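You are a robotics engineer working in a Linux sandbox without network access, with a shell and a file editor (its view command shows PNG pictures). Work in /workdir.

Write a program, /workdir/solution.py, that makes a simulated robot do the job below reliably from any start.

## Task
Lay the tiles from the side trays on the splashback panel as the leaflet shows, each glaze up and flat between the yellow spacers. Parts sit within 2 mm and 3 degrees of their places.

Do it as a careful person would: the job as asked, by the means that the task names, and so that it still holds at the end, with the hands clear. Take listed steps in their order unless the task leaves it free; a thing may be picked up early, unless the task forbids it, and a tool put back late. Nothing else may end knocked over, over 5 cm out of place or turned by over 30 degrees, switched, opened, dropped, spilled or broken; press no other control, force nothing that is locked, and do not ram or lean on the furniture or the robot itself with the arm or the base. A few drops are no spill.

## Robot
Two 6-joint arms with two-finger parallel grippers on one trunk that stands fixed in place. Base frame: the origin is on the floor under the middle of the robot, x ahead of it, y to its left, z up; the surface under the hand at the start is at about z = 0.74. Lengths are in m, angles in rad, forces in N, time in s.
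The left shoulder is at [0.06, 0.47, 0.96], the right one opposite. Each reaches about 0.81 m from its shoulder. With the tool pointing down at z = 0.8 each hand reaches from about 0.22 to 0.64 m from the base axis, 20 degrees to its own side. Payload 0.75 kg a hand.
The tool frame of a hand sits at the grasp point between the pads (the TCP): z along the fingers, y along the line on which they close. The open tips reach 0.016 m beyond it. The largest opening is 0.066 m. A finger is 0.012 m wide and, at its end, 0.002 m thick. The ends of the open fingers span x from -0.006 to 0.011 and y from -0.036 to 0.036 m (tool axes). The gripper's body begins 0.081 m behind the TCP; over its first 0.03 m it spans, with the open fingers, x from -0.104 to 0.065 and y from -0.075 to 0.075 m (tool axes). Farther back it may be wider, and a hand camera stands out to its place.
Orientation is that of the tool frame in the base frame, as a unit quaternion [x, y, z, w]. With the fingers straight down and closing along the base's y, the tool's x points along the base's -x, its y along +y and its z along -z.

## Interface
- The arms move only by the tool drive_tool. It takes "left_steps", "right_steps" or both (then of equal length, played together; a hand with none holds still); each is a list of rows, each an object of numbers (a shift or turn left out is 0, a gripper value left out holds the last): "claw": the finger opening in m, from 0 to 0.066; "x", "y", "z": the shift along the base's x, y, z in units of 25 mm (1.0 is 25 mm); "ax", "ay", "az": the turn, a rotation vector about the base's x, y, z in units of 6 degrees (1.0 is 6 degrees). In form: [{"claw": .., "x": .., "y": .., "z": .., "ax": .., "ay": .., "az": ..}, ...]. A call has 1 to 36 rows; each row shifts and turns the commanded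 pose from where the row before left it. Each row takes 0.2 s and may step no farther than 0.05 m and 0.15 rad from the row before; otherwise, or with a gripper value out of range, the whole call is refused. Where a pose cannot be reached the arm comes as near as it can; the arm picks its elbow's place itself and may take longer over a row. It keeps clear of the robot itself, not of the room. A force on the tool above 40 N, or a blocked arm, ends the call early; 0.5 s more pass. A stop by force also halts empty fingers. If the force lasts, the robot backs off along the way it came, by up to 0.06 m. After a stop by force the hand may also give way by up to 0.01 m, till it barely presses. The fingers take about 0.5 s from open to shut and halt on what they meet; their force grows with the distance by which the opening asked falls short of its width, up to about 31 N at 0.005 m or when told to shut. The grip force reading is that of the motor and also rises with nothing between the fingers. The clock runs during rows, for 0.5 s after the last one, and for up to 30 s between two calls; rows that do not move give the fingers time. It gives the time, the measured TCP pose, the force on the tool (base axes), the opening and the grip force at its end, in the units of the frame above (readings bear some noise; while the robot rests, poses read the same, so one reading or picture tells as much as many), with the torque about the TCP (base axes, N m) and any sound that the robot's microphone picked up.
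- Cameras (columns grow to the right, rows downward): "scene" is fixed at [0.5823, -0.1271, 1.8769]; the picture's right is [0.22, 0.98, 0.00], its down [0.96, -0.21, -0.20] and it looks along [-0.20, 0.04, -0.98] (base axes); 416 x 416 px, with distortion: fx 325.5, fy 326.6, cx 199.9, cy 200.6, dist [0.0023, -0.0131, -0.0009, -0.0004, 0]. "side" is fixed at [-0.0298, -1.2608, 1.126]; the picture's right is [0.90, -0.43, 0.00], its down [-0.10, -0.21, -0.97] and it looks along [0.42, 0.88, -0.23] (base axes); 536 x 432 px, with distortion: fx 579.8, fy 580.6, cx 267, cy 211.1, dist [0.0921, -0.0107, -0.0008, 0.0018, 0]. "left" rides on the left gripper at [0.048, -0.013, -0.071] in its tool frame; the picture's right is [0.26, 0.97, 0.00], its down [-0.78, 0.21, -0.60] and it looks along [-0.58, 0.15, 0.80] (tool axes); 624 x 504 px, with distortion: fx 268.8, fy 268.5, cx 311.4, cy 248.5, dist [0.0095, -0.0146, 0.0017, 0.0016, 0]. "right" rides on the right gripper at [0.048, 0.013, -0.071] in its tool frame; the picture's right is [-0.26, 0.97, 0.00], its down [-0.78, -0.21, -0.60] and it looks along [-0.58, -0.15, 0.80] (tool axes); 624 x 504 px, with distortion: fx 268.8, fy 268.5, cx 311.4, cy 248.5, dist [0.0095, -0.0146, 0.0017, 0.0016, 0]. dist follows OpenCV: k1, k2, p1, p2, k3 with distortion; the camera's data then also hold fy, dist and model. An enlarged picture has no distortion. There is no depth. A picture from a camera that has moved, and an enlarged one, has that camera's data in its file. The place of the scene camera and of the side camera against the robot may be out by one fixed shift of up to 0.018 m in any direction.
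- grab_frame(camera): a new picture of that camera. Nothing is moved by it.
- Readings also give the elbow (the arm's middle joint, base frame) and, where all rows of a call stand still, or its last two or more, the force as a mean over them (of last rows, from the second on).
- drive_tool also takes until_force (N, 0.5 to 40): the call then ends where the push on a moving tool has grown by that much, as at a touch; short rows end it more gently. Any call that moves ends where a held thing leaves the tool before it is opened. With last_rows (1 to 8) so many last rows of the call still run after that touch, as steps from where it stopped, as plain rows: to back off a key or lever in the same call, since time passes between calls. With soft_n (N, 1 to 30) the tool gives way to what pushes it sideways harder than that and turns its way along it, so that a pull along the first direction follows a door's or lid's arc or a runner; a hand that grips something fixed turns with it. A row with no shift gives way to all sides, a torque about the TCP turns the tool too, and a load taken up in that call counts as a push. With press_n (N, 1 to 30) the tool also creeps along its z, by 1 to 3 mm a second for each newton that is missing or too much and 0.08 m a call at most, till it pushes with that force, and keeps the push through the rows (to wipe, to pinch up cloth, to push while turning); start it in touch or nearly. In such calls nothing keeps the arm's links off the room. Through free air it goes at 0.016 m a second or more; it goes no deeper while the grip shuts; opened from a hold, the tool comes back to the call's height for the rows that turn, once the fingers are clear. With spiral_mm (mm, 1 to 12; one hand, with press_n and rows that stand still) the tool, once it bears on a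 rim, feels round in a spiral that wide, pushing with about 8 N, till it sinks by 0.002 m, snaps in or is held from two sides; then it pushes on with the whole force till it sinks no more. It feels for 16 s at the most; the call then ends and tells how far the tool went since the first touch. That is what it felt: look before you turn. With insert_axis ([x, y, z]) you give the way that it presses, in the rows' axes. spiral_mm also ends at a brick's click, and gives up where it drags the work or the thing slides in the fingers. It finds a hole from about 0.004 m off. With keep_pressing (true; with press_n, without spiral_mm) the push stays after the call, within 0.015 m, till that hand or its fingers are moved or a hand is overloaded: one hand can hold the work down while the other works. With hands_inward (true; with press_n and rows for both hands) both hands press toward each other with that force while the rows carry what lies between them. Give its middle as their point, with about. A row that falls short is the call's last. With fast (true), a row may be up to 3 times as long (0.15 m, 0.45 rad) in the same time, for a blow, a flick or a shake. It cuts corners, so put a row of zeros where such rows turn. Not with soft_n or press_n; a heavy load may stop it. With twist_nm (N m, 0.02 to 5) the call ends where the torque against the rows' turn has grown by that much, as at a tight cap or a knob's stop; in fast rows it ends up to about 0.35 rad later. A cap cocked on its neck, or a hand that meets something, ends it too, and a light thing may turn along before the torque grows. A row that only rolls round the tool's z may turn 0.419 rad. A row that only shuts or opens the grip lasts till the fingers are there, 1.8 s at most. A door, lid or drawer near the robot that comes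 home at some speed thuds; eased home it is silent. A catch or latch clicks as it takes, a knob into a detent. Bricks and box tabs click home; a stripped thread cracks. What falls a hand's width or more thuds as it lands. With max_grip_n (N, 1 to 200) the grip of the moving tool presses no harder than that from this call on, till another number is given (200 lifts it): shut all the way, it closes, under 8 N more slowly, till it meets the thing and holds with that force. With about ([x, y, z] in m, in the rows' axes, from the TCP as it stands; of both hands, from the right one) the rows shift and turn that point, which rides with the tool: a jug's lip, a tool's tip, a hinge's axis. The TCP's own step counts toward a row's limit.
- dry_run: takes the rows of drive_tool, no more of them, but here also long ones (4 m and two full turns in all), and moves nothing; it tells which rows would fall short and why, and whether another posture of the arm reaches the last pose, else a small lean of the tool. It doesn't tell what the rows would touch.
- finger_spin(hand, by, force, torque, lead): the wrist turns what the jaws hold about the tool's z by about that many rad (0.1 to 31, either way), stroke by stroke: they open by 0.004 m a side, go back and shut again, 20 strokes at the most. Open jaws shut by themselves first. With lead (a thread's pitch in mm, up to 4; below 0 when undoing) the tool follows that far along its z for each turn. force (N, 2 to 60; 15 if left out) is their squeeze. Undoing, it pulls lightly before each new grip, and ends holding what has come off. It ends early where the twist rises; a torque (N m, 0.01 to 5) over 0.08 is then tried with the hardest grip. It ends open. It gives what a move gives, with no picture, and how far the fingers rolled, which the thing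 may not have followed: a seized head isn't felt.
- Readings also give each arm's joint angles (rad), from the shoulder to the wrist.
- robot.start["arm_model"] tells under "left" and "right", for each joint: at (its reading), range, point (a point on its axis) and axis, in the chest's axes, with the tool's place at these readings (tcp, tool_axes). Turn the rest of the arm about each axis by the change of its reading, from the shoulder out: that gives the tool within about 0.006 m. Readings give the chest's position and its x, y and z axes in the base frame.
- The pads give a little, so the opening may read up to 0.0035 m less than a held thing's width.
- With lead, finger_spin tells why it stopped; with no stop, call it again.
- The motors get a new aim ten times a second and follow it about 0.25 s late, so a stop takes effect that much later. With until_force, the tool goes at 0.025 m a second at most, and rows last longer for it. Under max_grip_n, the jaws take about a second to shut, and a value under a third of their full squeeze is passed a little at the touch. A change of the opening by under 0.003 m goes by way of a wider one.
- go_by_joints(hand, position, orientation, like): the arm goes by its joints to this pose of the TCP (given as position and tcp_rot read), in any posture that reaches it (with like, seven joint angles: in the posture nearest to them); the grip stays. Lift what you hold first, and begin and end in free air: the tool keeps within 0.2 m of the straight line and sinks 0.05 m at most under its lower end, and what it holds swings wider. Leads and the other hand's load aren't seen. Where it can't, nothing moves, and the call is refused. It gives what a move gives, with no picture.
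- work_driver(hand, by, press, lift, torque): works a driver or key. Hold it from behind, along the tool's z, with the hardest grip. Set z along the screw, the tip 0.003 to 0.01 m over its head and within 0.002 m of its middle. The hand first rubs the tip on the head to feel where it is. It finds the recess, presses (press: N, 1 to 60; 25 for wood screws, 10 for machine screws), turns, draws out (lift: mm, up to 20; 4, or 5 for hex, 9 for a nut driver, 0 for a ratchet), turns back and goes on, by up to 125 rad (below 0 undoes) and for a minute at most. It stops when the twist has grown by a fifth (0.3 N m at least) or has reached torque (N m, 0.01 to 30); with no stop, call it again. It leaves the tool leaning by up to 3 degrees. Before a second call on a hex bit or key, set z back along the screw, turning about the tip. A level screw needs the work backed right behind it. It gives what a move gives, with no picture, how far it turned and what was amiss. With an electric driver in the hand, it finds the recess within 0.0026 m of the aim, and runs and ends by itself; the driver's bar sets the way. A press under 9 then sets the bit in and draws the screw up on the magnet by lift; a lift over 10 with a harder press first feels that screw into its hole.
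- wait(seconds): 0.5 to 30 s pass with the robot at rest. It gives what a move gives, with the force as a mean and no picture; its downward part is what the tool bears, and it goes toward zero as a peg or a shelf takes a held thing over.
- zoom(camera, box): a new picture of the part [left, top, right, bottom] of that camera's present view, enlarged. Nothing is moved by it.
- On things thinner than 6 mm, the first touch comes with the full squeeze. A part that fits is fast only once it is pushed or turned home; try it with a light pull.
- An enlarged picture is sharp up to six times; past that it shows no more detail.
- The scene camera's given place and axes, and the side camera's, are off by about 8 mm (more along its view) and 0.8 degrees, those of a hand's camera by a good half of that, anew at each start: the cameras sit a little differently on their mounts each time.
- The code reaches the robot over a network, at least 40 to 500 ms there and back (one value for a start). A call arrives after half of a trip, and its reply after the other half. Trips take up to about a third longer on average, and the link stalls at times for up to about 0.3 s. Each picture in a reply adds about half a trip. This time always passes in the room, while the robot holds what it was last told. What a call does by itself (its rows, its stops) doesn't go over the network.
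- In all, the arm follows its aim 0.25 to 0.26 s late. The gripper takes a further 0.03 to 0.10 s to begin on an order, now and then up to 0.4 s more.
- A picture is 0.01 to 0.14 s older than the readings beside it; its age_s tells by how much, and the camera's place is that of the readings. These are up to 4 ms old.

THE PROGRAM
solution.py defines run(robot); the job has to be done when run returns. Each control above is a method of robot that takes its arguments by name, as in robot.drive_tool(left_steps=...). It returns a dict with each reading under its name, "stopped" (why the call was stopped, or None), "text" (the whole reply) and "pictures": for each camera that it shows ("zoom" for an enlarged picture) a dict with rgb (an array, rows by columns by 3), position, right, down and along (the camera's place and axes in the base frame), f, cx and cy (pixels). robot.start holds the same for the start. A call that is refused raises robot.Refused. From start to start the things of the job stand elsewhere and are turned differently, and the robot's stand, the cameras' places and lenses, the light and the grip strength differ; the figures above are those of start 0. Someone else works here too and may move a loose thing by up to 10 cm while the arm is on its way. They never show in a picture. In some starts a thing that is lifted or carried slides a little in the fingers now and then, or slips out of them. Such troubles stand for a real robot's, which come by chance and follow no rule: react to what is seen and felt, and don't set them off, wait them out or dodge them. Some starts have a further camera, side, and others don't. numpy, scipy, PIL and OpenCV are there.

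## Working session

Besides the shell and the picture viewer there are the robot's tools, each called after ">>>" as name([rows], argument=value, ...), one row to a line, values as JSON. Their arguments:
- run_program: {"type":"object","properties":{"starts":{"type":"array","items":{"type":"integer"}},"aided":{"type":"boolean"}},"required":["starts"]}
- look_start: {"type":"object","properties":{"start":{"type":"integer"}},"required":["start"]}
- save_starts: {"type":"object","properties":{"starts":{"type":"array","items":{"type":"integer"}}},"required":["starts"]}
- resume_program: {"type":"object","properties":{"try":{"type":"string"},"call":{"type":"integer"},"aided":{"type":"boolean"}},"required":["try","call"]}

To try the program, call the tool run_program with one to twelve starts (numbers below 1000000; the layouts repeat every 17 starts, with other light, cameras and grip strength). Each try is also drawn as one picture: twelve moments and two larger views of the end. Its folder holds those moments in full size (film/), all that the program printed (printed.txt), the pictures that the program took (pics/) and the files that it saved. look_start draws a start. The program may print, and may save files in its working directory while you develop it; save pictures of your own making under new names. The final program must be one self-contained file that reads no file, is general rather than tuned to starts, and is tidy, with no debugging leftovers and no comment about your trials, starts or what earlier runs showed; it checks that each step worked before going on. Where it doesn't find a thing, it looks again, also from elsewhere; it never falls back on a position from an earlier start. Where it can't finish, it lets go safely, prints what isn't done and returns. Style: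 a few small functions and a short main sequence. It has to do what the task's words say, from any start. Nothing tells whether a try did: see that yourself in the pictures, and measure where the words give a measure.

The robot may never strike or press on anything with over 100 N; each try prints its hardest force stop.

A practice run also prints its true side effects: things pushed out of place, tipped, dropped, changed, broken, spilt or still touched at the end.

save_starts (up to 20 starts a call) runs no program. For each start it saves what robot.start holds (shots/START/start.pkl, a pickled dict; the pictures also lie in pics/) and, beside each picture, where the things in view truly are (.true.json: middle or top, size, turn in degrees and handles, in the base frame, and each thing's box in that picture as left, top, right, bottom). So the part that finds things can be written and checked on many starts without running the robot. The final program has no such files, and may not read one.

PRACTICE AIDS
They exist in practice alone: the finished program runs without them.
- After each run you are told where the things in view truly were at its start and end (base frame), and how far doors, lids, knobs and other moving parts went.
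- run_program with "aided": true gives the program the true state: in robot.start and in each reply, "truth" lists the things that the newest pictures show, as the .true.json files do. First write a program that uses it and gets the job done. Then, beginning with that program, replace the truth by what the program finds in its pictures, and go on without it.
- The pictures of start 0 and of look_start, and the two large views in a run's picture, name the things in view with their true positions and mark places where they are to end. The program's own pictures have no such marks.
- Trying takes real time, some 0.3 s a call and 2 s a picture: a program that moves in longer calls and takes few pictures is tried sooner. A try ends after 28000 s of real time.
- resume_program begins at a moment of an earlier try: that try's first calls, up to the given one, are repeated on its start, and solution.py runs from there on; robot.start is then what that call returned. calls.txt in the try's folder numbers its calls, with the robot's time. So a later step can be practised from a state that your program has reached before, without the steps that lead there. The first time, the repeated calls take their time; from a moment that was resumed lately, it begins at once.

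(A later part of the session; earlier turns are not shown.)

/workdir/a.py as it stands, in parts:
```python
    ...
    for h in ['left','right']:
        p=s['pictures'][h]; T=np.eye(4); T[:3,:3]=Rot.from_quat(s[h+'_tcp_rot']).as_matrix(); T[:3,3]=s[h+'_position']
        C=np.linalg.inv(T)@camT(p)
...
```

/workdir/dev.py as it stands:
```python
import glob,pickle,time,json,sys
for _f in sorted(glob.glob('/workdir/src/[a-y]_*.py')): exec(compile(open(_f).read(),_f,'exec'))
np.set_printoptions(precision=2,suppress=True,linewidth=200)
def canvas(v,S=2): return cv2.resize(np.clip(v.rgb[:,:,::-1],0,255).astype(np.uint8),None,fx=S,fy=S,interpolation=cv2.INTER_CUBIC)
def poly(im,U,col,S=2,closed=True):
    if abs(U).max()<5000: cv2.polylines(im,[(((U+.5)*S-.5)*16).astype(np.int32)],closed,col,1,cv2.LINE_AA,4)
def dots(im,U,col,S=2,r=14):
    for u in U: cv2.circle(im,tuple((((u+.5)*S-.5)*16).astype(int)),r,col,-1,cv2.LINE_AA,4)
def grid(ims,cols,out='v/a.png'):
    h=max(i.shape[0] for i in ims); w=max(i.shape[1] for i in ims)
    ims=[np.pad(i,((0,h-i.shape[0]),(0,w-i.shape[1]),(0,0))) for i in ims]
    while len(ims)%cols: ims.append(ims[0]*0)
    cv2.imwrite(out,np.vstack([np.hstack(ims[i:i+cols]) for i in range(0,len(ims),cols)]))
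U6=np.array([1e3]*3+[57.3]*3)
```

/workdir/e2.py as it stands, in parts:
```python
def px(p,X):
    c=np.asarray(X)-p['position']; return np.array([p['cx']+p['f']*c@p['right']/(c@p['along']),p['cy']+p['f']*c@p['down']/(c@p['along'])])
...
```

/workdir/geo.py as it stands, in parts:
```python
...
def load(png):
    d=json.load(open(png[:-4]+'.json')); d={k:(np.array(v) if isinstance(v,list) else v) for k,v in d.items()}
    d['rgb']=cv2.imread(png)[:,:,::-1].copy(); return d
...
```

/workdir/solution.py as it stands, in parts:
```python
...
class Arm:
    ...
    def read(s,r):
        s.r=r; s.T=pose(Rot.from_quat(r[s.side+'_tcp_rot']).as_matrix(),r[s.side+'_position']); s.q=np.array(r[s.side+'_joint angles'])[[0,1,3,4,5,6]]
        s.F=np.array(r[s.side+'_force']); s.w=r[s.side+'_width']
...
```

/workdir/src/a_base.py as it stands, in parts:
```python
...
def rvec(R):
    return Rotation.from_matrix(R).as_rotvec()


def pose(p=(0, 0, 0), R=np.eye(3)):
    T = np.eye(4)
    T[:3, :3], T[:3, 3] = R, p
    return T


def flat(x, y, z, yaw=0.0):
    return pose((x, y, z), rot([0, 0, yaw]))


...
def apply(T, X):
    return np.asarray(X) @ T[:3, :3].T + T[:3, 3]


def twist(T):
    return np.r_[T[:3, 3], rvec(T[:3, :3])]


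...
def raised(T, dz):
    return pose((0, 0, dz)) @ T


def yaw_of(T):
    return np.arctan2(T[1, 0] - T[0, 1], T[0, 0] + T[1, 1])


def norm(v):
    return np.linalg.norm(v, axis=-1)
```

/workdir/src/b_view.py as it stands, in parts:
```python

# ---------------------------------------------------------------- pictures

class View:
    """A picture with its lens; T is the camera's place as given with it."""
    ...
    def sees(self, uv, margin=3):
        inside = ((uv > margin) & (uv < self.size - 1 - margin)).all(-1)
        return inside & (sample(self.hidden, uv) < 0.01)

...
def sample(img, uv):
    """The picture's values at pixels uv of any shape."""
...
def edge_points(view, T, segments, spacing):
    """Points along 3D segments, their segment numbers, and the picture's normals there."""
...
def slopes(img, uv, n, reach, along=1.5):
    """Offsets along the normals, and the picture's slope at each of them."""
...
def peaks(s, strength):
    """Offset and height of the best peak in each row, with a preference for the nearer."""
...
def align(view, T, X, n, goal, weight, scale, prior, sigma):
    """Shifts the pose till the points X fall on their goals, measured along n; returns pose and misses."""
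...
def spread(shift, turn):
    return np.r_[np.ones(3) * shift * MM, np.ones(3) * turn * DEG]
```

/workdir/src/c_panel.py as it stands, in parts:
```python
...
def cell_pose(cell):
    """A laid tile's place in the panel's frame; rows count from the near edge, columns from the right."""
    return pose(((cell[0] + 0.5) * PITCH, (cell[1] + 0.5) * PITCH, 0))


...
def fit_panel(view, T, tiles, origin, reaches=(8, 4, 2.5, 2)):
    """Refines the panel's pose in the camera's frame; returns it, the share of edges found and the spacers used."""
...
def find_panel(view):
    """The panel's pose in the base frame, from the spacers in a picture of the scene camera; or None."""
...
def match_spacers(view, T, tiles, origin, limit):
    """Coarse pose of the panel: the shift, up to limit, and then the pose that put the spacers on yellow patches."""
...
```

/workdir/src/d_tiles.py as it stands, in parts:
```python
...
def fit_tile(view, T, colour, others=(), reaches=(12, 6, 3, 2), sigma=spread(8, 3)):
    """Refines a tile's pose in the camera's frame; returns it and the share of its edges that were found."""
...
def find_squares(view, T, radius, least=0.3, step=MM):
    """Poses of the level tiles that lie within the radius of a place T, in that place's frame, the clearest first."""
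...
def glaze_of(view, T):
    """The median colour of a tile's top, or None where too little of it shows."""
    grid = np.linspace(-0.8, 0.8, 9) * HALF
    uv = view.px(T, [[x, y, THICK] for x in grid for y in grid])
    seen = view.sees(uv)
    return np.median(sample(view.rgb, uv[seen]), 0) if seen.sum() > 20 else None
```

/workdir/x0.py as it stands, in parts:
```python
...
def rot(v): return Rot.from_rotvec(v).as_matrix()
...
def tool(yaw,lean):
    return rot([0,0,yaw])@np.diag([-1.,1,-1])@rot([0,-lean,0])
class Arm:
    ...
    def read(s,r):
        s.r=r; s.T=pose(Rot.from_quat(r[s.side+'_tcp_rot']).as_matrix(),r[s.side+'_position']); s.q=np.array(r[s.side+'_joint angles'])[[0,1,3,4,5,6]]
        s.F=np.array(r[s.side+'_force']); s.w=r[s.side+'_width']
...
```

View /workdir/v/a.png

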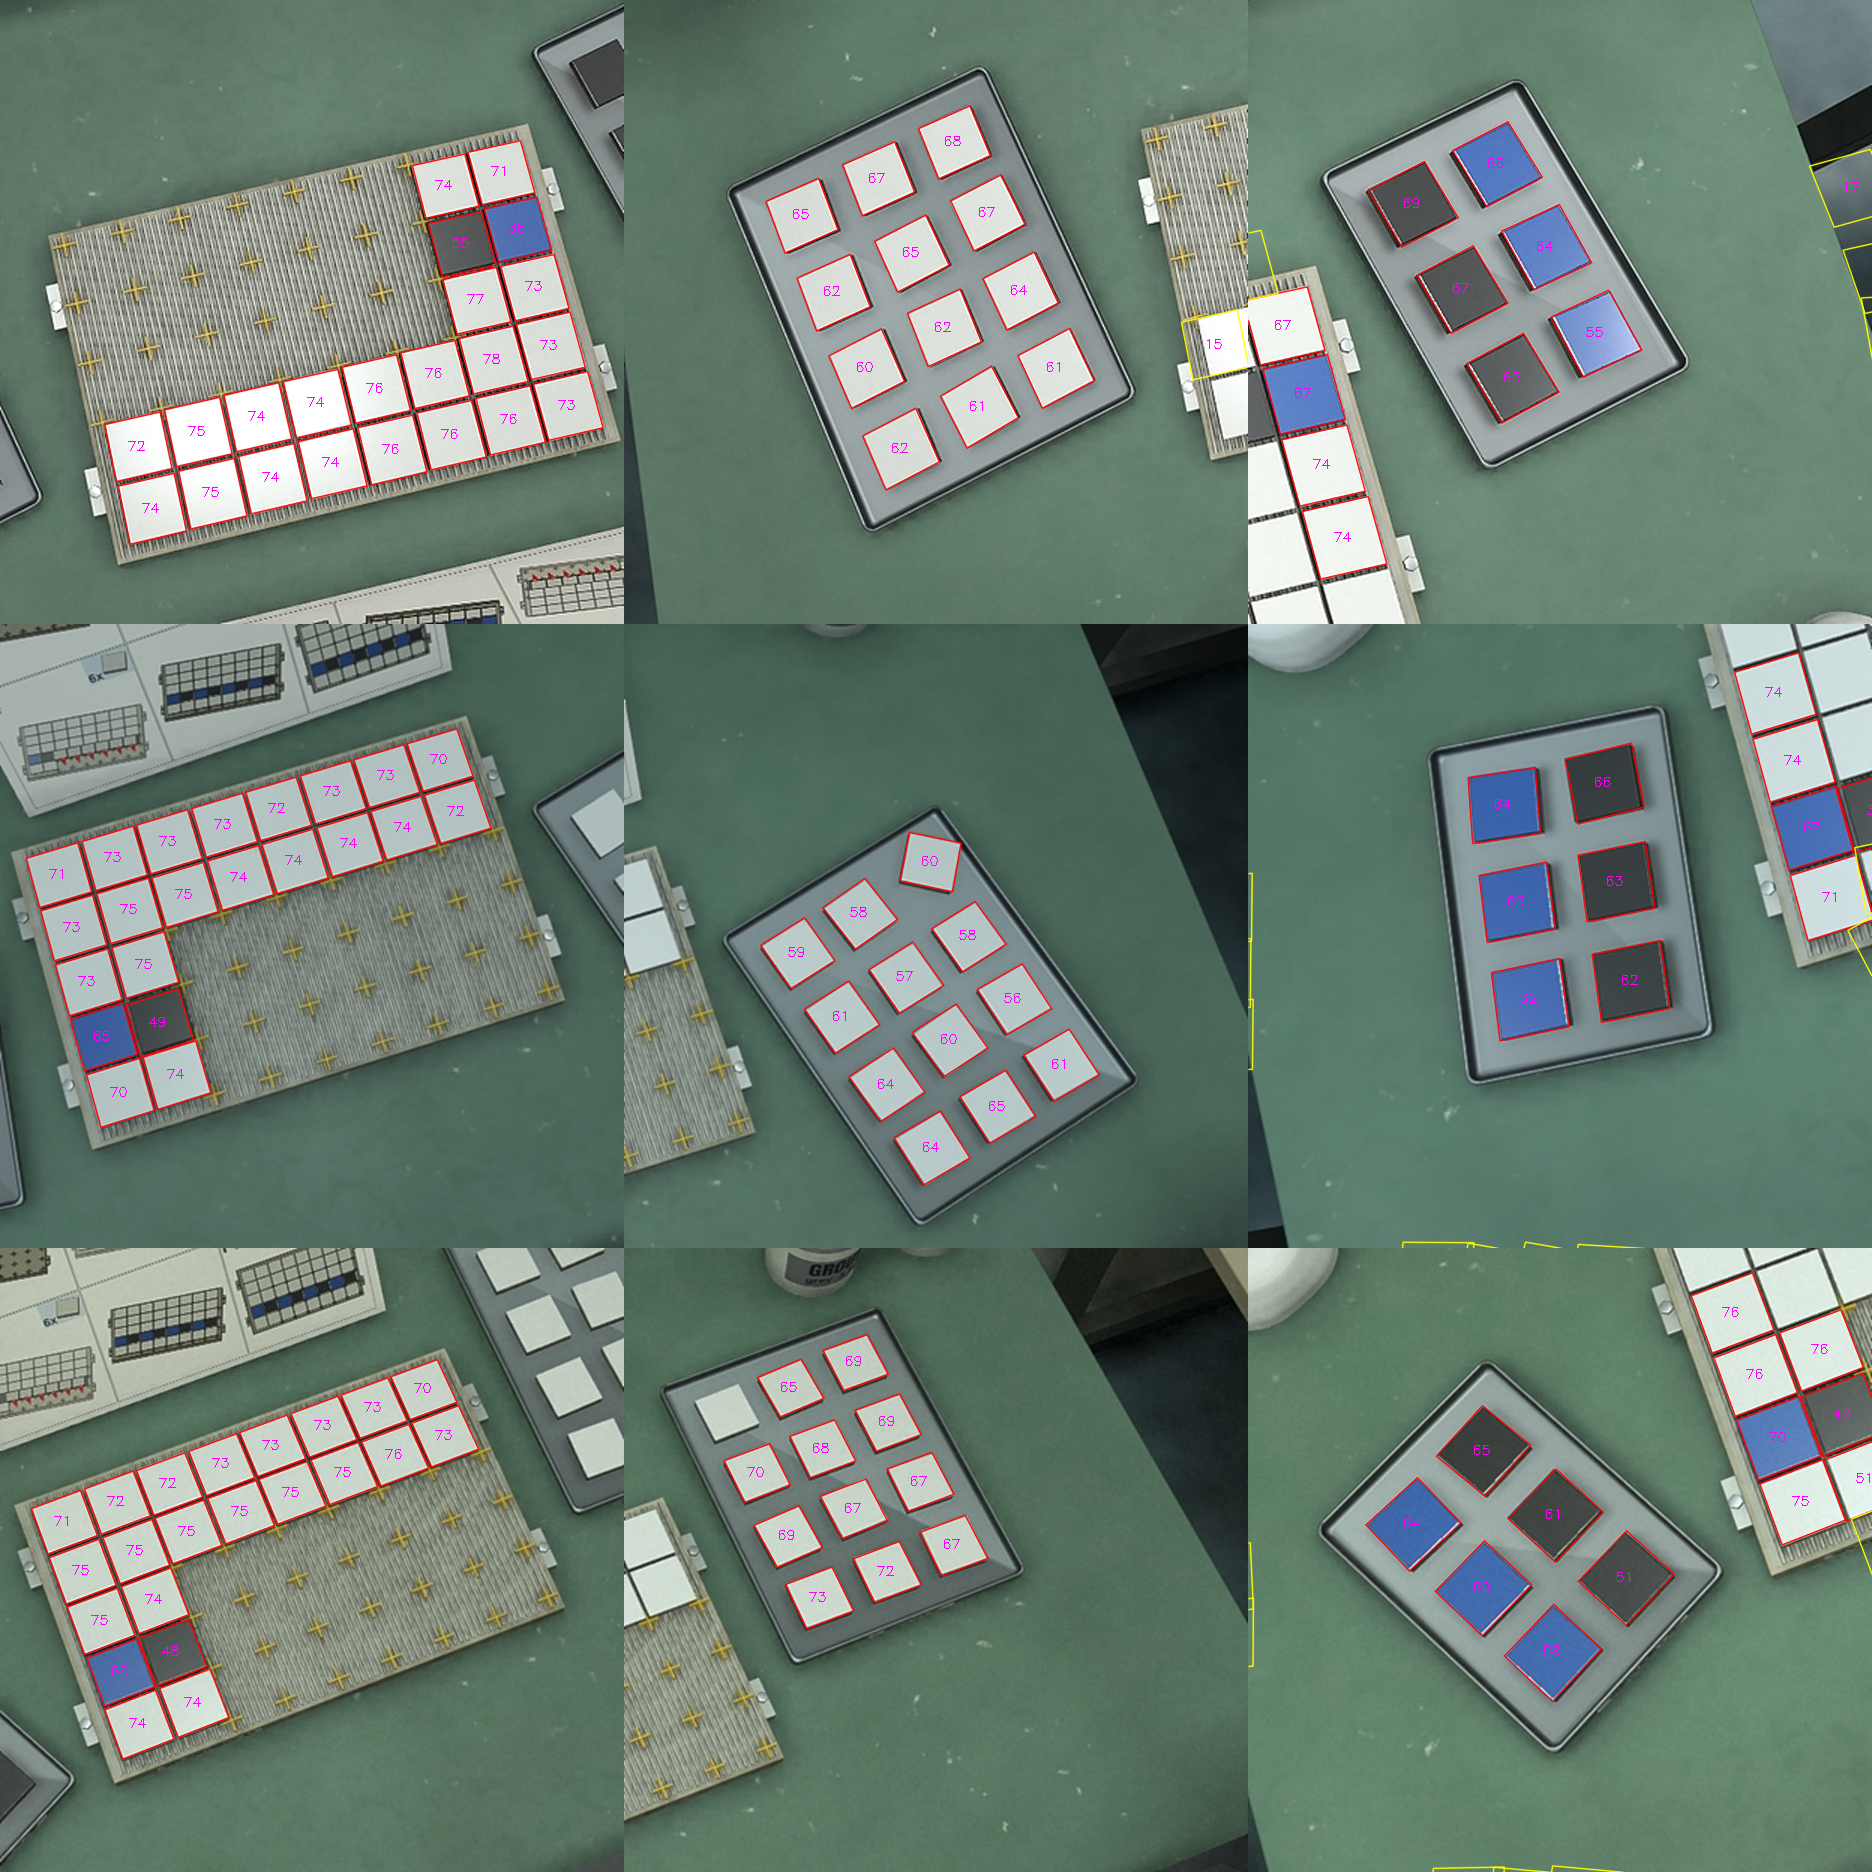

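```bash
cd /workdir && cat > src/e_arm.py <<'EOF'


# ---------------------------------------------------------------- the arms

SHOULDER = np.array([0.06, 0.47, 0.96])
UPPER_ARM, FOREARM, HAND = 0.3059, 0.300, 0.1997
# Joints: waist, upper arm from the vertical, elbow's bend, forearm's roll, wrist's bend, tool's roll.
LOWEST = np.array([-1.7, -0.9, 0.15, -1.7, 0.3, -2.9])
HIGHEST = np.array([1.7, 1.385, 2.6, 1.7, 2.12, 2.9])
SLACK = np.array([1.5, 19, 5, 4, 6, 4]) * 1e-3
CLOSE_VIEW, FINGER_VIEW = [104, 30, 520, 366], [156, 90, 468, 342]


class Trouble(Exception):
    """A step did not work out."""


def tool_turn(yaw, lean):
    """Fingers down, closing across the direction yaw and leaning out along it."""
    return rot([0, 0, yaw]) @ rot([0, np.pi - lean, 0])


def finger_lines(width):
    """The outlines of both fingers as the hand's camera sees them, in the tool frame."""
    line = np.array([[12.3, 19.3, -24], [4.3, 1.5, 16], [4.3, 0, 16], [-5.7, 0, 16], [-23.1, 4.8, -34]]) * MM
    line[:, 1] += width / 2 + 0.1 * MM
    return line, line[::-1] * [1, -1, 1]


def fit_fingers(views, widths, T):
    """The tool's pose in the camera's frame, from pictures of the fingers, and the share of edges found."""
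    def outline(view, width):
        lines = [np.stack([line[:-1], line[1:]], 1) for line in finger_lines(width)]
        X, _, n = edge_points(view, T, lines, 4.0)
        return X[X[:, 2] > -5 * MM], n[X[:, 2] > -5 * MM]

    steps = np.arange(-18, 18.1, 1.5) * MM
    shifts, score = np.array(list(itertools.product(steps, repeat=3))), 0
    for view, width in zip(views, widths):
        X, n = (part[::3] for part in outline(view, width))
        light = np.minimum(cv2.GaussianBlur(view.rgb[..., 1], (0, 0), 2), np.percentile(view.rgb[..., 1], 50))
        uv = view.px(T, X + shifts[:, None])
        score = score + (sample(light, uv + 5 * n) - sample(light, uv - 5 * n)).mean(1)
    T = prior = T @ pose(shifts[score.argmax()])
    for reach in (12, 6, 3, 2):
        parts = []
        for view, width in zip(views, widths):
            X, n = outline(view, width)
            uv = view.px(T, X)
            offset, height = peaks(*slopes(view.rgb[..., 1], uv, n, reach))
            parts.append((X, n, uv + offset[:, None] * n, np.clip((height - 8) / 25, 0, 1) * view.sees(uv)))
        X, n, goal, weight = (np.concatenate(part) for part in zip(*parts))
        T, miss = align(views[0], T, X, n, goal, weight, max(reach / 2.5, 0.8), prior, spread(5, 1))
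    return T, ((abs(miss) < 1) & (weight > 0.1)).mean()


class Arm:
    """One arm. Its joint angles are those asked for; what its camera sees tells where they really put the tool."""

    def __init__(self, robot, name):
        self.robot, self.name, self.side = robot, name, 1 if name == "left" else -1
        self.shoulder = SHOULDER * [1, self.side, 1]
        self.reading = robot.start
        self.mount = inv(self.read_pose()) @ View(robot.start["pictures"][name]).T
        self.q = self.aim = None
        self.way, self.errors, self.fixes = np.ones(6), np.zeros(9), []

    def read_pose(self):
        turn = Rotation.from_quat(self.reading[self.name + "_tcp_rot"]).as_matrix()
        return pose(self.reading[self.name + "_position"], turn)

    @property
    def width(self):
        return self.reading[self.name + "_width"]

    def forward(self, q):
        """The tool's pose at these joint angles, and how it moves with each of them."""
        R, p, joints = np.eye(3), self.shoulder, []
        for angle, axis, length in zip(q, (2, 1, 1, 2, 1, 2), (0, UPPER_ARM, FOREARM, 0, HAND, 0)):
            joints.append((R[:, axis], p))
            R = R @ rot(np.eye(3)[axis] * angle)
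            p = p + R[:, 2] * length
        axes, points = np.array(joints).transpose(1, 0, 2)
        return pose(p, R), np.c_[np.cross(axes, p - points), axes].T

    def inverse(self, T):
        """Joint angles for a pose; out of reach, those of the arm stretched toward it."""
        x, y, z = T[:3, 3] - HAND * T[:3, 2] - self.shoulder
        bend = np.arccos(np.clip((x * x + y * y + z * z - UPPER_ARM ** 2 - FOREARM ** 2) / (2 * UPPER_ARM * FOREARM), -1, 1))
        waist = np.arctan2(y, x)
        upper = np.arctan2(np.hypot(x, y), z) - np.arctan2(FOREARM * np.sin(bend), UPPER_ARM + FOREARM * np.cos(bend))
        M = (rot([0, 0, waist]) @ rot([0, upper + bend, 0])).T @ T[:3, :3]
        return np.array([waist, upper, bend, np.arctan2(M[1, 2], M[0, 2]), np.arccos(np.clip(M[2, 2], -1, 1)),
                         np.arctan2(M[2, 1], -M[2, 0])])

    def solve(self, T):
        """The joint angles to ask for, so that the tool really comes to T."""
        return self.inverse(pose(-self.errors[6:]) @ T) - self.errors[:6]

    def true_pose(self):
        return pose(self.errors[6:]) @ self.forward(self.q + self.errors[:6])[0]

    def room(self, T):
        """How far the joints stay from their limits at T; below 0 if it is out of reach."""
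        q = self.solve(T)
        return min((q - LOWEST).min(), (HIGHEST - q).min())

    def tune(self, around):
        """Fits joint offsets and a shift to the places where the tool was seen, above all those near these angles."""
        sigma = np.r_[0.02, 0.03, 0.03, 0.05, 0.05, 0.05, np.ones(3) * 10 * MM]
        for _ in range(3):
            H, g = np.diag(1 / sigma ** 2), -self.errors / sigma ** 2
            for q, seen in self.fixes:
                T, J = self.forward(q + self.errors[:6])
                J = np.c_[J, np.eye(6, 3)]
                miss = np.r_[seen[:3, 3] - T[:3, 3] - self.errors[6:], rvec(seen[:3, :3] @ T[:3, :3].T)]
                w = 1 / (spread(5, 1.5) * (0.005 + norm(q - around))) ** 2
                H, g = H + (J.T * w) @ J, g + J.T @ (w * miss)
            self.errors = self.errors + np.linalg.solve(H, g)

    def learn(self, thing, seen):
        """Takes in that a thing of known pose shows at the pose 'seen' in the camera's frame."""
        self.fixes = [fix for fix in self.fixes if norm(fix[0] - self.q) > 0.25][-30:]
        self.fixes.append((self.q, thing @ inv(seen) @ inv(self.mount)))
        self.tune(self.q)

    def drive(self, aims, claw=None, **options):
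        """Moves through these joint angles, one row or more for each."""
        rows, last = [], self.forward(self.aim)[0]
        for aim in aims:
            T = self.forward(aim)[0]
            step = np.r_[(T[:3, 3] - last[:3, 3]) / 0.025, rvec(T[:3, :3] @ last[:3, :3].T) / (6 * DEG)]
            count = int(max(norm(step[:3]) / 1.9, norm(step[3:]) / 1.4)) + 1
            row = dict(zip(("x", "y", "z", "ax", "ay", "az"), (step / count).tolist()))
            rows += [row if claw is None else dict(row, claw=float(claw))] * count
            last, self.aim = T, aim
        for first in range(0, len(rows), 36):
            self.reading = self.robot.drive_tool(**{self.name + "_steps": rows[first:first + 36]}, **options)
            if self.reading["stopped"]:
                raise Trouble("the %s arm stopped: %s" % (self.name, self.reading["stopped"]))

    def jump(self, T):
        """Goes by the joints to a pose in free air, which also makes the commanded pose known."""
        self.reading = self.robot.go_by_joints(
            hand=self.name, position=T[:3, 3].tolist(), orientation=Rotation.from_matrix(T[:3, :3]).as_quat().tolist(),
            like=list(self.reading[self.name + "_joint angles"]))
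        self.q = self.aim = self.inverse(T)

    def route(self, start, goal):
        """Poses from start to goal, the wrist on a straight line and the tool no lower than that between its ends."""
        turn = rvec(goal[:3, :3] @ start[:3, :3].T)
        a, b = (apply(T, [0, 0, -HAND]) for T in (start, goal))
        count = int(max(norm(goal[:3, 3] - start[:3, 3]) / 0.035, norm(b - a) / 0.035, norm(turn) / 0.12)) + 1
        path = []
        for t in np.linspace(0, 1, count + 1)[1:]:
            T = pose(a + t * (b - a), rot(t * turn) @ start[:3, :3]) @ pose((0, 0, HAND))
            T[2, 3] = start[2, 3] + t * (goal[2, 3] - start[2, 3])
            path.append(T)
        return path

    def arrival(self, goal, rise):
        """Aims that come down to the goal, so that each joint takes up its slack from the same side each time."""
        self.q, above = self.solve(goal), self.solve(raised(goal, rise))
        self.way = np.where(abs(self.q - above) > 0.08 * rise, np.sign(self.q - above), self.way)
        back, aim = above - 1.3 * self.way * SLACK, self.q + self.way * SLACK
        return [back, back, above + self.way * SLACK, (above + self.q) / 2 + self.way * SLACK, aim, aim, aim]

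    def settle(self, goal, claw=None, rise=5 * MM):
        self.drive(self.arrival(goal, rise), claw)

    def travel(self, goal, claw=None):
        """Goes across to a pose above the work."""
        start = [self.solve(T) for T in self.route(self.true_pose(), raised(goal, 5 * MM))]
        self.tune(self.solve(goal))
        change = self.solve(raised(goal, 5 * MM)) - start[-1]
        path = [q + change * (i + 1) / len(start) - SLACK * [0, 1, 0, 0, 0, 0] for i, q in enumerate(start)]
        self.drive(path + self.arrival(goal, 5 * MM), claw)

    def lift(self, height, claw=None):
        """Goes straight up."""
        start, q = self.true_pose(), self.q
        path = [self.solve(raised(start, z)) for z in (0, min(height, 8 * MM), min(height, 20 * MM), height)]
        way = np.where(abs(path[-1] - q) > 0.08 * height, np.sign(path[-1] - q), self.way)
        self.q = path[-1]
        self.drive([q + way * SLACK for q in path], claw)

    def grip(self, claw, **options):
        self.drive([self.aim] * 2, claw, **options)

    def look(self, box=CLOSE_VIEW):
        """A picture of the hand's camera, with the fingers masked and the camera where it is believed to be."""
        self.reading = self.robot.zoom(camera=self.name, box=box) if box else self.robot.grab_frame(camera=self.name)
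        view = View(self.reading["pictures"]["zoom" if box else self.name])
        view.T = self.true_pose() @ self.mount
        for line in finger_lines(self.width):
            uv = view.px(inv(self.mount), line)
            uv[[0, -1]] += 4 * (uv[[0, -1]] - uv[[1, -2]])
            cv2.fillPoly(view.hidden, [uv.round().astype(np.int32)], 1)
        view.hidden = cv2.dilate(view.hidden, np.ones((9, 9)))
        return view

    def calibrate(self):
        """Finds how the camera sits on the hand from the outlines of the fingers; tells whether that worked."""
        views, widths = [], []
        for claw in (0.03, 0.06):
            self.drive([self.aim] * 4, claw)
            views.append(self.look(FINGER_VIEW))
            views[-1].hidden[:] = 0
            widths.append(self.width)
        T, share = fit_fingers(views, widths, inv(self.mount))
        if share > 0.7:
            self.mount = inv(T)
        return share > 0.7
EOF
cat > t_fing.py <<'EOF'
from dev import *
mounts=pickle.load(open('mounts.pkl','rb'))
for k,f in enumerate(sorted(glob.glob('runs/005_*/log.pkl'))):
    P=pickle.load(open(f,'rb'))
    for j,h in enumerate(['left','right']):
        ps=[p for p in P if p['tag']=='fing' and p['cam']==h][1:]
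        vs=[View(p) for p in ps]; t0=time.time()
        T,q=fit_fingers(vs,[p['w'] for p in ps],inv(vs[0].T)@ps[0]['T'])
        print(h,'%.2f'%q,twist(mounts[2*k+j]@T)*U6,time.time()-t0)
class R: start=pickle.load(open('shots/0/start.pkl','rb'))
for n in('left','right'):
    a=Arm(R,n); q=a.inverse(a.read_pose()); print(q*1e3,np.array(R.start[n+'_joint angles'])*1e3,twist(inv(a.forward(q)[0])@a.read_pose())*U6)
EOF
python3 t_fing.py
```

```text
left 0.04 [ -8.8   23.   -26.84  -0.06   0.43  -0.34] 0.1661367416381836
right 0.06 [ -6.4  -23.64  19.32   0.28  -0.01   0.07] 0.1161644458770752
left 0.03 [-23.94   1.48  -1.71   0.25   0.02  -0.19] 0.10780096054077148
right 0.04 [  5.41 -19.7   -1.35   0.17   0.01   0.21] 0.10640335083007812
left 0.05 [ -7.04 -19.54   9.77   0.03  -0.53  -0.26] 0.11117196083068848
right 0.04 [  9.58 -17.7   -9.77  -0.05  -0.11  -0.11] 0.11689352989196777
left 0.03 [ 15.45  16.65 -10.66  -0.26  -0.41   0.35] 0.11895585060119629
right 0.05 [  5.51 -19.56  -2.02  -0.37  -0.41  -0.34] 0.11002135276794434
[-928.71  590.66 1036.81   -1.99 1528.13 -924.61] [ 929.  396.    0. 1230.    2. 1529.  923.] [ 0. -0.  0.  0. -0. -0.]
[ 545.37  198.8  1619.85   -0.66 1337.35  541.52] [ 545.    3.    0. 1815.    0. 1339.  541.] [ 0. -0.  0.  0.  0.  0.]
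```

```bash
cd /workdir && sed -i 's/    return line, line\[::-1\] \* \[1, -1, 1\]/    return line[::-1], line * [1, -1, 1]/' src/e_arm.py && python3 t_fing.py | head -8
```

```text
left 1.00 [-0.13  0.02  0.4  -0.06  0.1   0.04] 0.17217755317687988
right 1.00 [-0.17 -0.01  0.46 -0.03  0.03 -0.04] 0.11691832542419434
left 1.00 [-0.14  0.06  0.46 -0.    0.06  0.06] 0.11222410202026367
right 1.00 [-0.12 -0.09  0.44  0.03  0.07 -0.07] 0.10845756530761719
left 1.00 [-0.13  0.04  0.36 -0.05 -0.03  0.02] 0.1121373176574707
right 1.00 [-0.16 -0.05  0.41  0.05  0.01 -0.05] 0.10952353477478027
left 1.00 [-0.2   0.13  0.56  0.09 -0.11  0.17] 0.11993575096130371
right 1.00 [-0.15 -0.01  0.39  0.02 -0.02 -0.03] 0.11419439315795898
```

```bash
cd /workdir && cat > dbg.py <<'EOF'
import pickle as _pk, time as _tm
np.set_printoptions(precision=2,suppress=True,linewidth=200)
U6=np.array([1e3]*3+[57.3]*3)
LOG=[]
_vi=View.__init__
def _init(self,pic):
    _vi(self,pic); self.pic=pic
View.__init__=_init
def rec(tag,view,**k):
    p=dict(view.pic); p['rgb']=cv2.imencode('.png',p['rgb'])[1]
    LOG.append(dict(tag=tag,pic=p,VT=view.T,hidden=cv2.imencode('.png',(view.hidden>0).astype(np.uint8))[1],**k))
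def say(*a):
    with open('notes.txt','a') as f: print(*a,file=f)
def dump(): _pk.dump(LOG,open('log.pkl','wb'))
EOF
cat >> dev.py <<'EOF'
def load(run):
    L=pickle.load(open(glob.glob(run+'/log.pkl')[0],'rb'))
    return L
def view_of(e):
    p=dict(e['pic']); p['rgb']=cv2.imdecode(p['rgb'],1); v=View(p); v.T=e['VT']; v.hidden=cv2.imdecode(e['hidden'],0).astype(np.float32); return v
EOF
cat > e3.py <<'EOF'
DEPTH=4.5*MM
def grip_pose(lean,back):
    R=tool_turn(0,lean)
    low=R@[4.3*MM,0,TIP_Z]; mid=R@[(-0.7+5*min(1,lean/(25*DEG)))*MM,0,TIP_Z]
    return pose((-back-mid[0],0,THICK-DEPTH-low[2]),R)
def scene(robot,X,rad):
    v=View(robot.start['pictures']['scene']); T=inv(v.T); u=v.px(T,X); r=v.f[0]*rad/apply(T,X)[2]
    u=np.clip(u,r,v.size-r)
    return View(robot.zoom(camera='scene',box=[int(a) for a in np.r_[u-r,u+r]])['pictures']['zoom'])
def see_panel(arm,panel,laid,origin,limit=0,box=CLOSE_VIEW,view=None):
    view=view or arm.look(box); T0=T=inv(view.T)@panel
    if limit: T=match_spacers(view,T,laid,origin,limit)
    T,q,n=fit_panel(view,T,laid,origin)
    return view,T,q,n,twist(inv(T0@pose(origin))@T@pose(origin))*U6
def pick(arm,W,colour,G,others):
    goal=W@G
    arm.travel(raised(goal@pose((0,0,-.025)),.025),0.058)
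    view=arm.look(None); T0=inv(view.T)@W
    c=[(s,pose((0,0,dz))@F) for dz in (0,-.007,.007) for F,s in find_squares(view,T0@pose((0,0,dz)),.03,.2)]
    s,F=max(c,key=lambda a:a[0]); F=flat(*F[:3,3],(yaw_of(F)+np.pi/4)%(np.pi/2)-np.pi/4)
    T,q=fit_tile(view,T0@F,colour,reaches=(8,4,2.5,2)); rec('spot',view,T0=T0@F,T=T,colour=colour)
    say(' spot %.2f %.2f'%(s,q),twist(inv(T0)@T)*U6); arm.learn(W,T)
    for h in (.010,0,0):
        arm.settle(raised(goal,h)); view=arm.look(); T0=inv(view.T)@W
        T,q=fit_tile(view,T0,colour); rec('pick',view,T0=T0,T=T,colour=colour,h=h); e=twist(inv(T0)@T)*U6
        say(' pick',h,'%.2f'%q,e,'lag',(arm.aim-arm.inverse(arm.read_pose()))*1e3,arm.reading[arm.name+'_force']); arm.learn(W,T)
        if h==0 and abs(e[:3]).max()<.8: break
    arm.grip(0.04); say(' gripped',arm.width,arm.reading[arm.name+'_gripper_force'])
    arm.lift(.04); view=arm.look(); H,q=fit_tile(view,T,colour); rec('held',view,T0=T,T=H,colour=colour)
    say(' held %.2f'%q,twist(inv(T)@H)*U6,arm.width,'tool in tile',twist(inv(G)@inv(arm.mount@H))*U6)
    return H
def lay(arm,H,colour,panel,cell,laid,release=.0035):
    C=cell_pose(cell); o=C[:3,3]
    for k,h in enumerate((.030,.009,.009,release)):
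        goal=raised(panel@C,h)@inv(arm.mount@H)
        (arm.settle if k else arm.travel)(goal)
        view=arm.look(); H2,q2=fit_tile(view,H,colour,reaches=(6,3,2)); d=twist(inv(H)@H2)*U6; H=H2
        here=inv(inv(view.T)@panel)@H
        view,T,q,n,e=see_panel(arm,panel,laid+[here],o,.02 if k==0 else 0,view=view)
        rec('lay',view,T=T,H=H,colour=colour,cell=cell,laid=list(laid),h=h)
        say(' lay',h,'%.2f %d %.2f'%(q,n,q2),'in cell',twist(inv(T@C)@H)*U6,'hand',d,arm.reading[arm.name+'_force']); arm.learn(panel,T)
    arm.grip(0.0505); arm.lift(.012)
    for k in range(2):
        view,T,q,n,e=see_panel(arm,panel,laid+[C],o); S,q2=fit_tile(view,T@C,colour,reaches=(8,4,2.5,2))
        rec('laid',view,T=T,H=S,colour=colour,cell=cell,laid=list(laid))
        say(' laid %.2f %d %.2f'%(q,n,q2),twist(inv(T@C)@S)*U6,arm.width)
        if k==0: arm.lift(.03,.06)
    laid.append(C)
def run(robot):
    try: work(robot)
    finally: dump()
def work(robot):
    arms=[Arm(robot,n) for n in ('right','left')]
    for a in arms: a.jump(pose((.22,a.side*.74,1.0),tool_turn(a.side*45*DEG,0)))
    panel=find_panel(scene(robot,np.array([.53,-.02,.76]),.27)); say('panel',twist(panel)*U6)
    tiles={}
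    for a,c in zip(arms,([.54,-.43,TRAY_Z],[.48,.37,TRAY_Z])):
        v=scene(robot,np.array(c),.27); tiles[a.name]=[]
        for F,s in find_squares(v,inv(v.T)@pose(c),.26,step=1.5*MM):
            W=pose(c)@F
            if abs(W[1,3])>.255 and not -.03<apply(inv(panel),W[:3,3])[1]<.42:
                g=glaze_of(v,inv(v.T)@W); tiles[a.name].append((W,'white' if a.side<0 else 'blue' if g[2]>1.25*g[0] else 'black'))
    say({k:len(t) for k,t in tiles.items()})
    laid=[cell_pose((r,c)) for r in range(5) for c in range(8) if r>2 or c>5]
    for a,jobs in zip(arms,([((2,0),15),((2,1),30),((2,2),40),((2,3),47),((0,0),0),((0,1),15)],[((1,5),40),((0,5),30)])):
        a.travel(pose((.40,a.side*.30,.90),tool_turn(0,0))); say('lag',(a.aim-a.inverse(a.read_pose()))*1e3)
        a.travel(pose((.27,a.side*.1,.83),tool_turn(0,0))); say('calib',a.calibrate(),twist(a.mount)*U6)
        o=cell_pose((1,3-a.side*-1))[:3,3]
        a.travel(panel@pose(o+[0,0,.09],tool_turn(0,25*DEG)))
        view,T,q,n,e=see_panel(a,panel,laid,o,.04,None); say('first fix',q,n,e); a.learn(panel,T); say(a.errors*1e3)
        for cell,lean in jobs:
            G=grip_pose(lean*DEG,.006 if lean>20 else 0)
            opts=[(a.room(W@flat(0,0,0,k*np.pi/2)@G),i,k) for i,(W,c) in enumerate(tiles[a.name]) for k in range(4) if abs(yaw_of(W@flat(0,0,0,k*np.pi/2)))<1.3]
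            r,i,k=max(opts); W,colour=tiles[a.name].pop(i); W=W@flat(0,0,0,k*np.pi/2)
            say('JOB',cell,lean,colour,twist(W)*U6,r,a.room(panel@cell_pose(cell)@G))
            if a.room(panel@cell_pose(cell)@G)<0: continue
            H=pick(a,W,colour,G,[]); lay(a,H,colour,panel,cell,laid)
        a.lift(.05); a.travel(pose((.22,a.side*.74,1.0),tool_turn(a.side*45*DEG,0)))
    rec('end',scene(robot,panel[:3,3]+[.08,.15,0],.19))
EOF
cat src/[a-y]_*.py dbg.py e3.py > solution.py
```

```text
(no output)
```

>>> run_program(starts=[0])

```text
start 0: the program crashed; ended at 18 s after 9 calls; force stops 0; side effects: none; picture: runs/006_start0/film.png
truly, at the start (base frame, m): small black tile middle [0.517, 0.326, 0.749], turned -76.0 degrees; small black tile middle [0.446, 0.31, 0.749], turned -77.0 degrees; small black tile middle [0.376, 0.293, 0.749], turned -77.0 degrees; small blue tile middle [0.5, 0.395, 0.749], turned -80.0 degrees; small blue tile middle [0.43, 0.379, 0.749], turned -78.0 degrees; small blue tile middle [0.361, 0.363, 0.749], turned -76.0 degrees; small white tile middle [0.621, -0.478, 0.749], turned -77.0 degrees; small white tile middle [0.55, -0.495, 0.749], turned -77.0 degrees; small white tile middle [0.482, -0.512, 0.749], turned -79.0 degrees; small white tile middle [0.411, -0.528, 0.749], turned -79.0 degrees; small white tile middle [0.603, -0.408, 0.749], turned -74.0 degrees; small white tile middle [0.532, -0.425, 0.749], turned -77.0 degrees; small white tile middle [0.465, -0.442, 0.749], turned -75.0 degrees; small white tile middle [0.395, -0.459, 0.749], turned -78.0 degrees; small white tile middle [0.586, -0.34, 0.749], turned -76.0 degrees; small white tile middle [0.517, -0.357, 0.749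], turned -75.0 degrees
truly, at the end (base frame, m): small black tile middle [0.517, 0.326, 0.749], turned -76.0 degrees; small black tile middle [0.446, 0.31, 0.749], turned -77.0 degrees; small black tile middle [0.376, 0.293, 0.749], turned -77.0 degrees; small blue tile middle [0.5, 0.395, 0.749], turned -80.0 degrees; small blue tile middle [0.43, 0.379, 0.749], turned -78.0 degrees; small blue tile middle [0.361, 0.363, 0.749], turned -76.0 degrees; small white tile middle [0.621, -0.478, 0.749], turned -77.0 degrees; small white tile middle [0.55, -0.495, 0.749], turned -77.0 degrees; small white tile middle [0.482, -0.512, 0.749], turned -79.0 degrees; small white tile middle [0.411, -0.528, 0.749], turned -79.0 degrees; small white tile middle [0.603, -0.408, 0.749], turned -74.0 degrees; small white tile middle [0.532, -0.425, 0.749], turned -77.0 degrees; small white tile middle [0.465, -0.442, 0.749], turned -75.0 degrees; small white tile middle [0.395, -0.459, 0.749], turned -78.0 degrees; small white tile middle [0.586, -0.34, 0.749], turned -76.0 degrees; small white tile middle [0.517, -0.357, 0.749], turned -75.0 degrees
Traceback (most recent call last):
  File "solution.py", line 670, in run
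    try: work(robot)
         ~~~~^^^^^^^
  File "solution.py", line 687, in work
    a.travel(pose((.27,a.side*.1,.83),tool_turn(0,0))); say('calib',a.calibrate(),twist(a.mount)*U6)
                                                                    ~~~~~~~~~~~^^
  File "solution.py", line 600, in calibrate
    views.append(self.look(FINGER_VIEW))
                 ~~~~~~~~~^^^^^^^^^^^^^
  File "solution.py", line 588, in look
    for line in finger_lines(self.width):
                             ^^^^^^^^^^
  File "solution.py", line 467, in width
    return self.reading[self.name + "_width"]
           ~~~~~~~~~~~~^^^^^^^^^^^^^^^^^^^^^^
KeyError: 'right_width'
```

```bash
cd /workdir && cat runs/006_start0/notes.txt runs/006_start0/calls.txt | cut -c1-220; python3 - <<'EOF'
s=open('src/e_arm.py').read()
s=s.replace('''        self.reading = self.robot.zoom(camera=self.name, box=box) if box else self.robot.grab_frame(camera=self.name)
        view = View(self.reading["pictures"]["zoom" if box else self.name])''','''        reply = self.robot.zoom(camera=self.name, box=box) if box else self.robot.grab_frame(camera=self.name)
        view = View(reply["pictures"]["zoom" if box else self.name])''')
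open('src/e_arm.py','w').write(s)
EOF
cat src/[a-y]_*.py dbg.py e3.py > solution.py
```

```text
panel [ 425.2  -217.63  758.      0.      0.      0.93]
{'right': 12, 'left': 6}
lag [-0.12 -0.79 -3.48  0.84 -0.98 -0.07]
1 2.6 s go_by_joints
2 5.7 s go_by_joints
3 5.8 s zoom
4 6.1 s zoom
5 6.9 s zoom
6 12.5 s drive_tool
7 16.2 s drive_tool
8 17.9 s drive_tool
9 18.0 s zoom
```

>>> run_program(starts=[0])

```text
start 0: the program crashed; ended at 181 s after 133 calls; force stops 0; side effects: none; picture: runs/007_start0/film.png
truly, at the start (base frame, m): small black tile middle [0.517, 0.326, 0.749], turned -76.0 degrees; small black tile middle [0.446, 0.31, 0.749], turned -77.0 degrees; small black tile middle [0.376, 0.293, 0.749], turned -77.0 degrees; small blue tile middle [0.5, 0.395, 0.749], turned -80.0 degrees; small blue tile middle [0.43, 0.379, 0.749], turned -78.0 degrees; small blue tile middle [0.361, 0.363, 0.749], turned -76.0 degrees; small white tile middle [0.621, -0.478, 0.749], turned -77.0 degrees; small white tile middle [0.55, -0.495, 0.749], turned -77.0 degrees; small white tile middle [0.482, -0.512, 0.749], turned -79.0 degrees; small white tile middle [0.411, -0.528, 0.749], turned -79.0 degrees; small white tile middle [0.603, -0.408, 0.749], turned -74.0 degrees; small white tile middle [0.532, -0.425, 0.749], turned -77.0 degrees; small white tile middle [0.465, -0.442, 0.749], turned -75.0 degrees; small white tile middle [0.395, -0.459, 0.749], turned -78.0 degrees; small white tile middle [0.586, -0.34, 0.749], turned -76.0 degrees; small white tile middle [0.517, -0.357, 0.749], turned -75.0 degrees
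truly, at the end (base frame, m): small black tile middle [0.517, 0.326, 0.749], turned -76.0 degrees; small black tile middle [0.446, 0.31, 0.749], turned -77.0 degrees; small black tile middle [0.376, 0.293, 0.749], turned -77.0 degrees; small blue tile middle [0.5, 0.395, 0.749], turned -80.0 degrees; small blue tile middle [0.43, 0.379, 0.749], turned -78.0 degrees; small blue tile middle [0.361, 0.363, 0.749], turned -76.0 degrees; small white tile middle [0.547, -0.087, 0.766], turned -89.0 degrees; small white tile middle [0.55, -0.495, 0.749], turned -77.0 degrees; small white tile middle [0.482, -0.512, 0.749], turned -79.0 degrees; small white tile middle [0.411, -0.528, 0.749], turned -79.0 degrees; small white tile middle [0.541, -0.139, 0.769], turned 3.0 degrees; small white tile middle [0.532, -0.425, 0.749], turned -77.0 degrees; small white tile middle [0.547, -0.19, 0.766], turned 0.0 degrees; small white tile middle [0.395, -0.459, 0.749], turned -78.0 degrees; small white tile middle [0.586, -0.34, 0.749], turned -76.0 degrees; small white tile middle [0.517, -0.357, 0.749], turned -75.0 degrees
Traceback (most recent call last):
  File "solution.py", line 670, in run
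    try: work(robot)
         ~~~~^^^^^^^
  File "solution.py", line 697, in work
    H=pick(a,W,colour,G,[]); lay(a,H,colour,panel,cell,laid)
  File "solution.py", line 640, in pick
    s,F=max(c,key=lambda a:a[0]); F=flat(*F[:3,3],(yaw_of(F)+np.pi/4)%(np.pi/2)-np.pi/4)
        ~~~^^^^^^^^^^^^^^^^^^^^^
ValueError: max() iterable argument is empty
```

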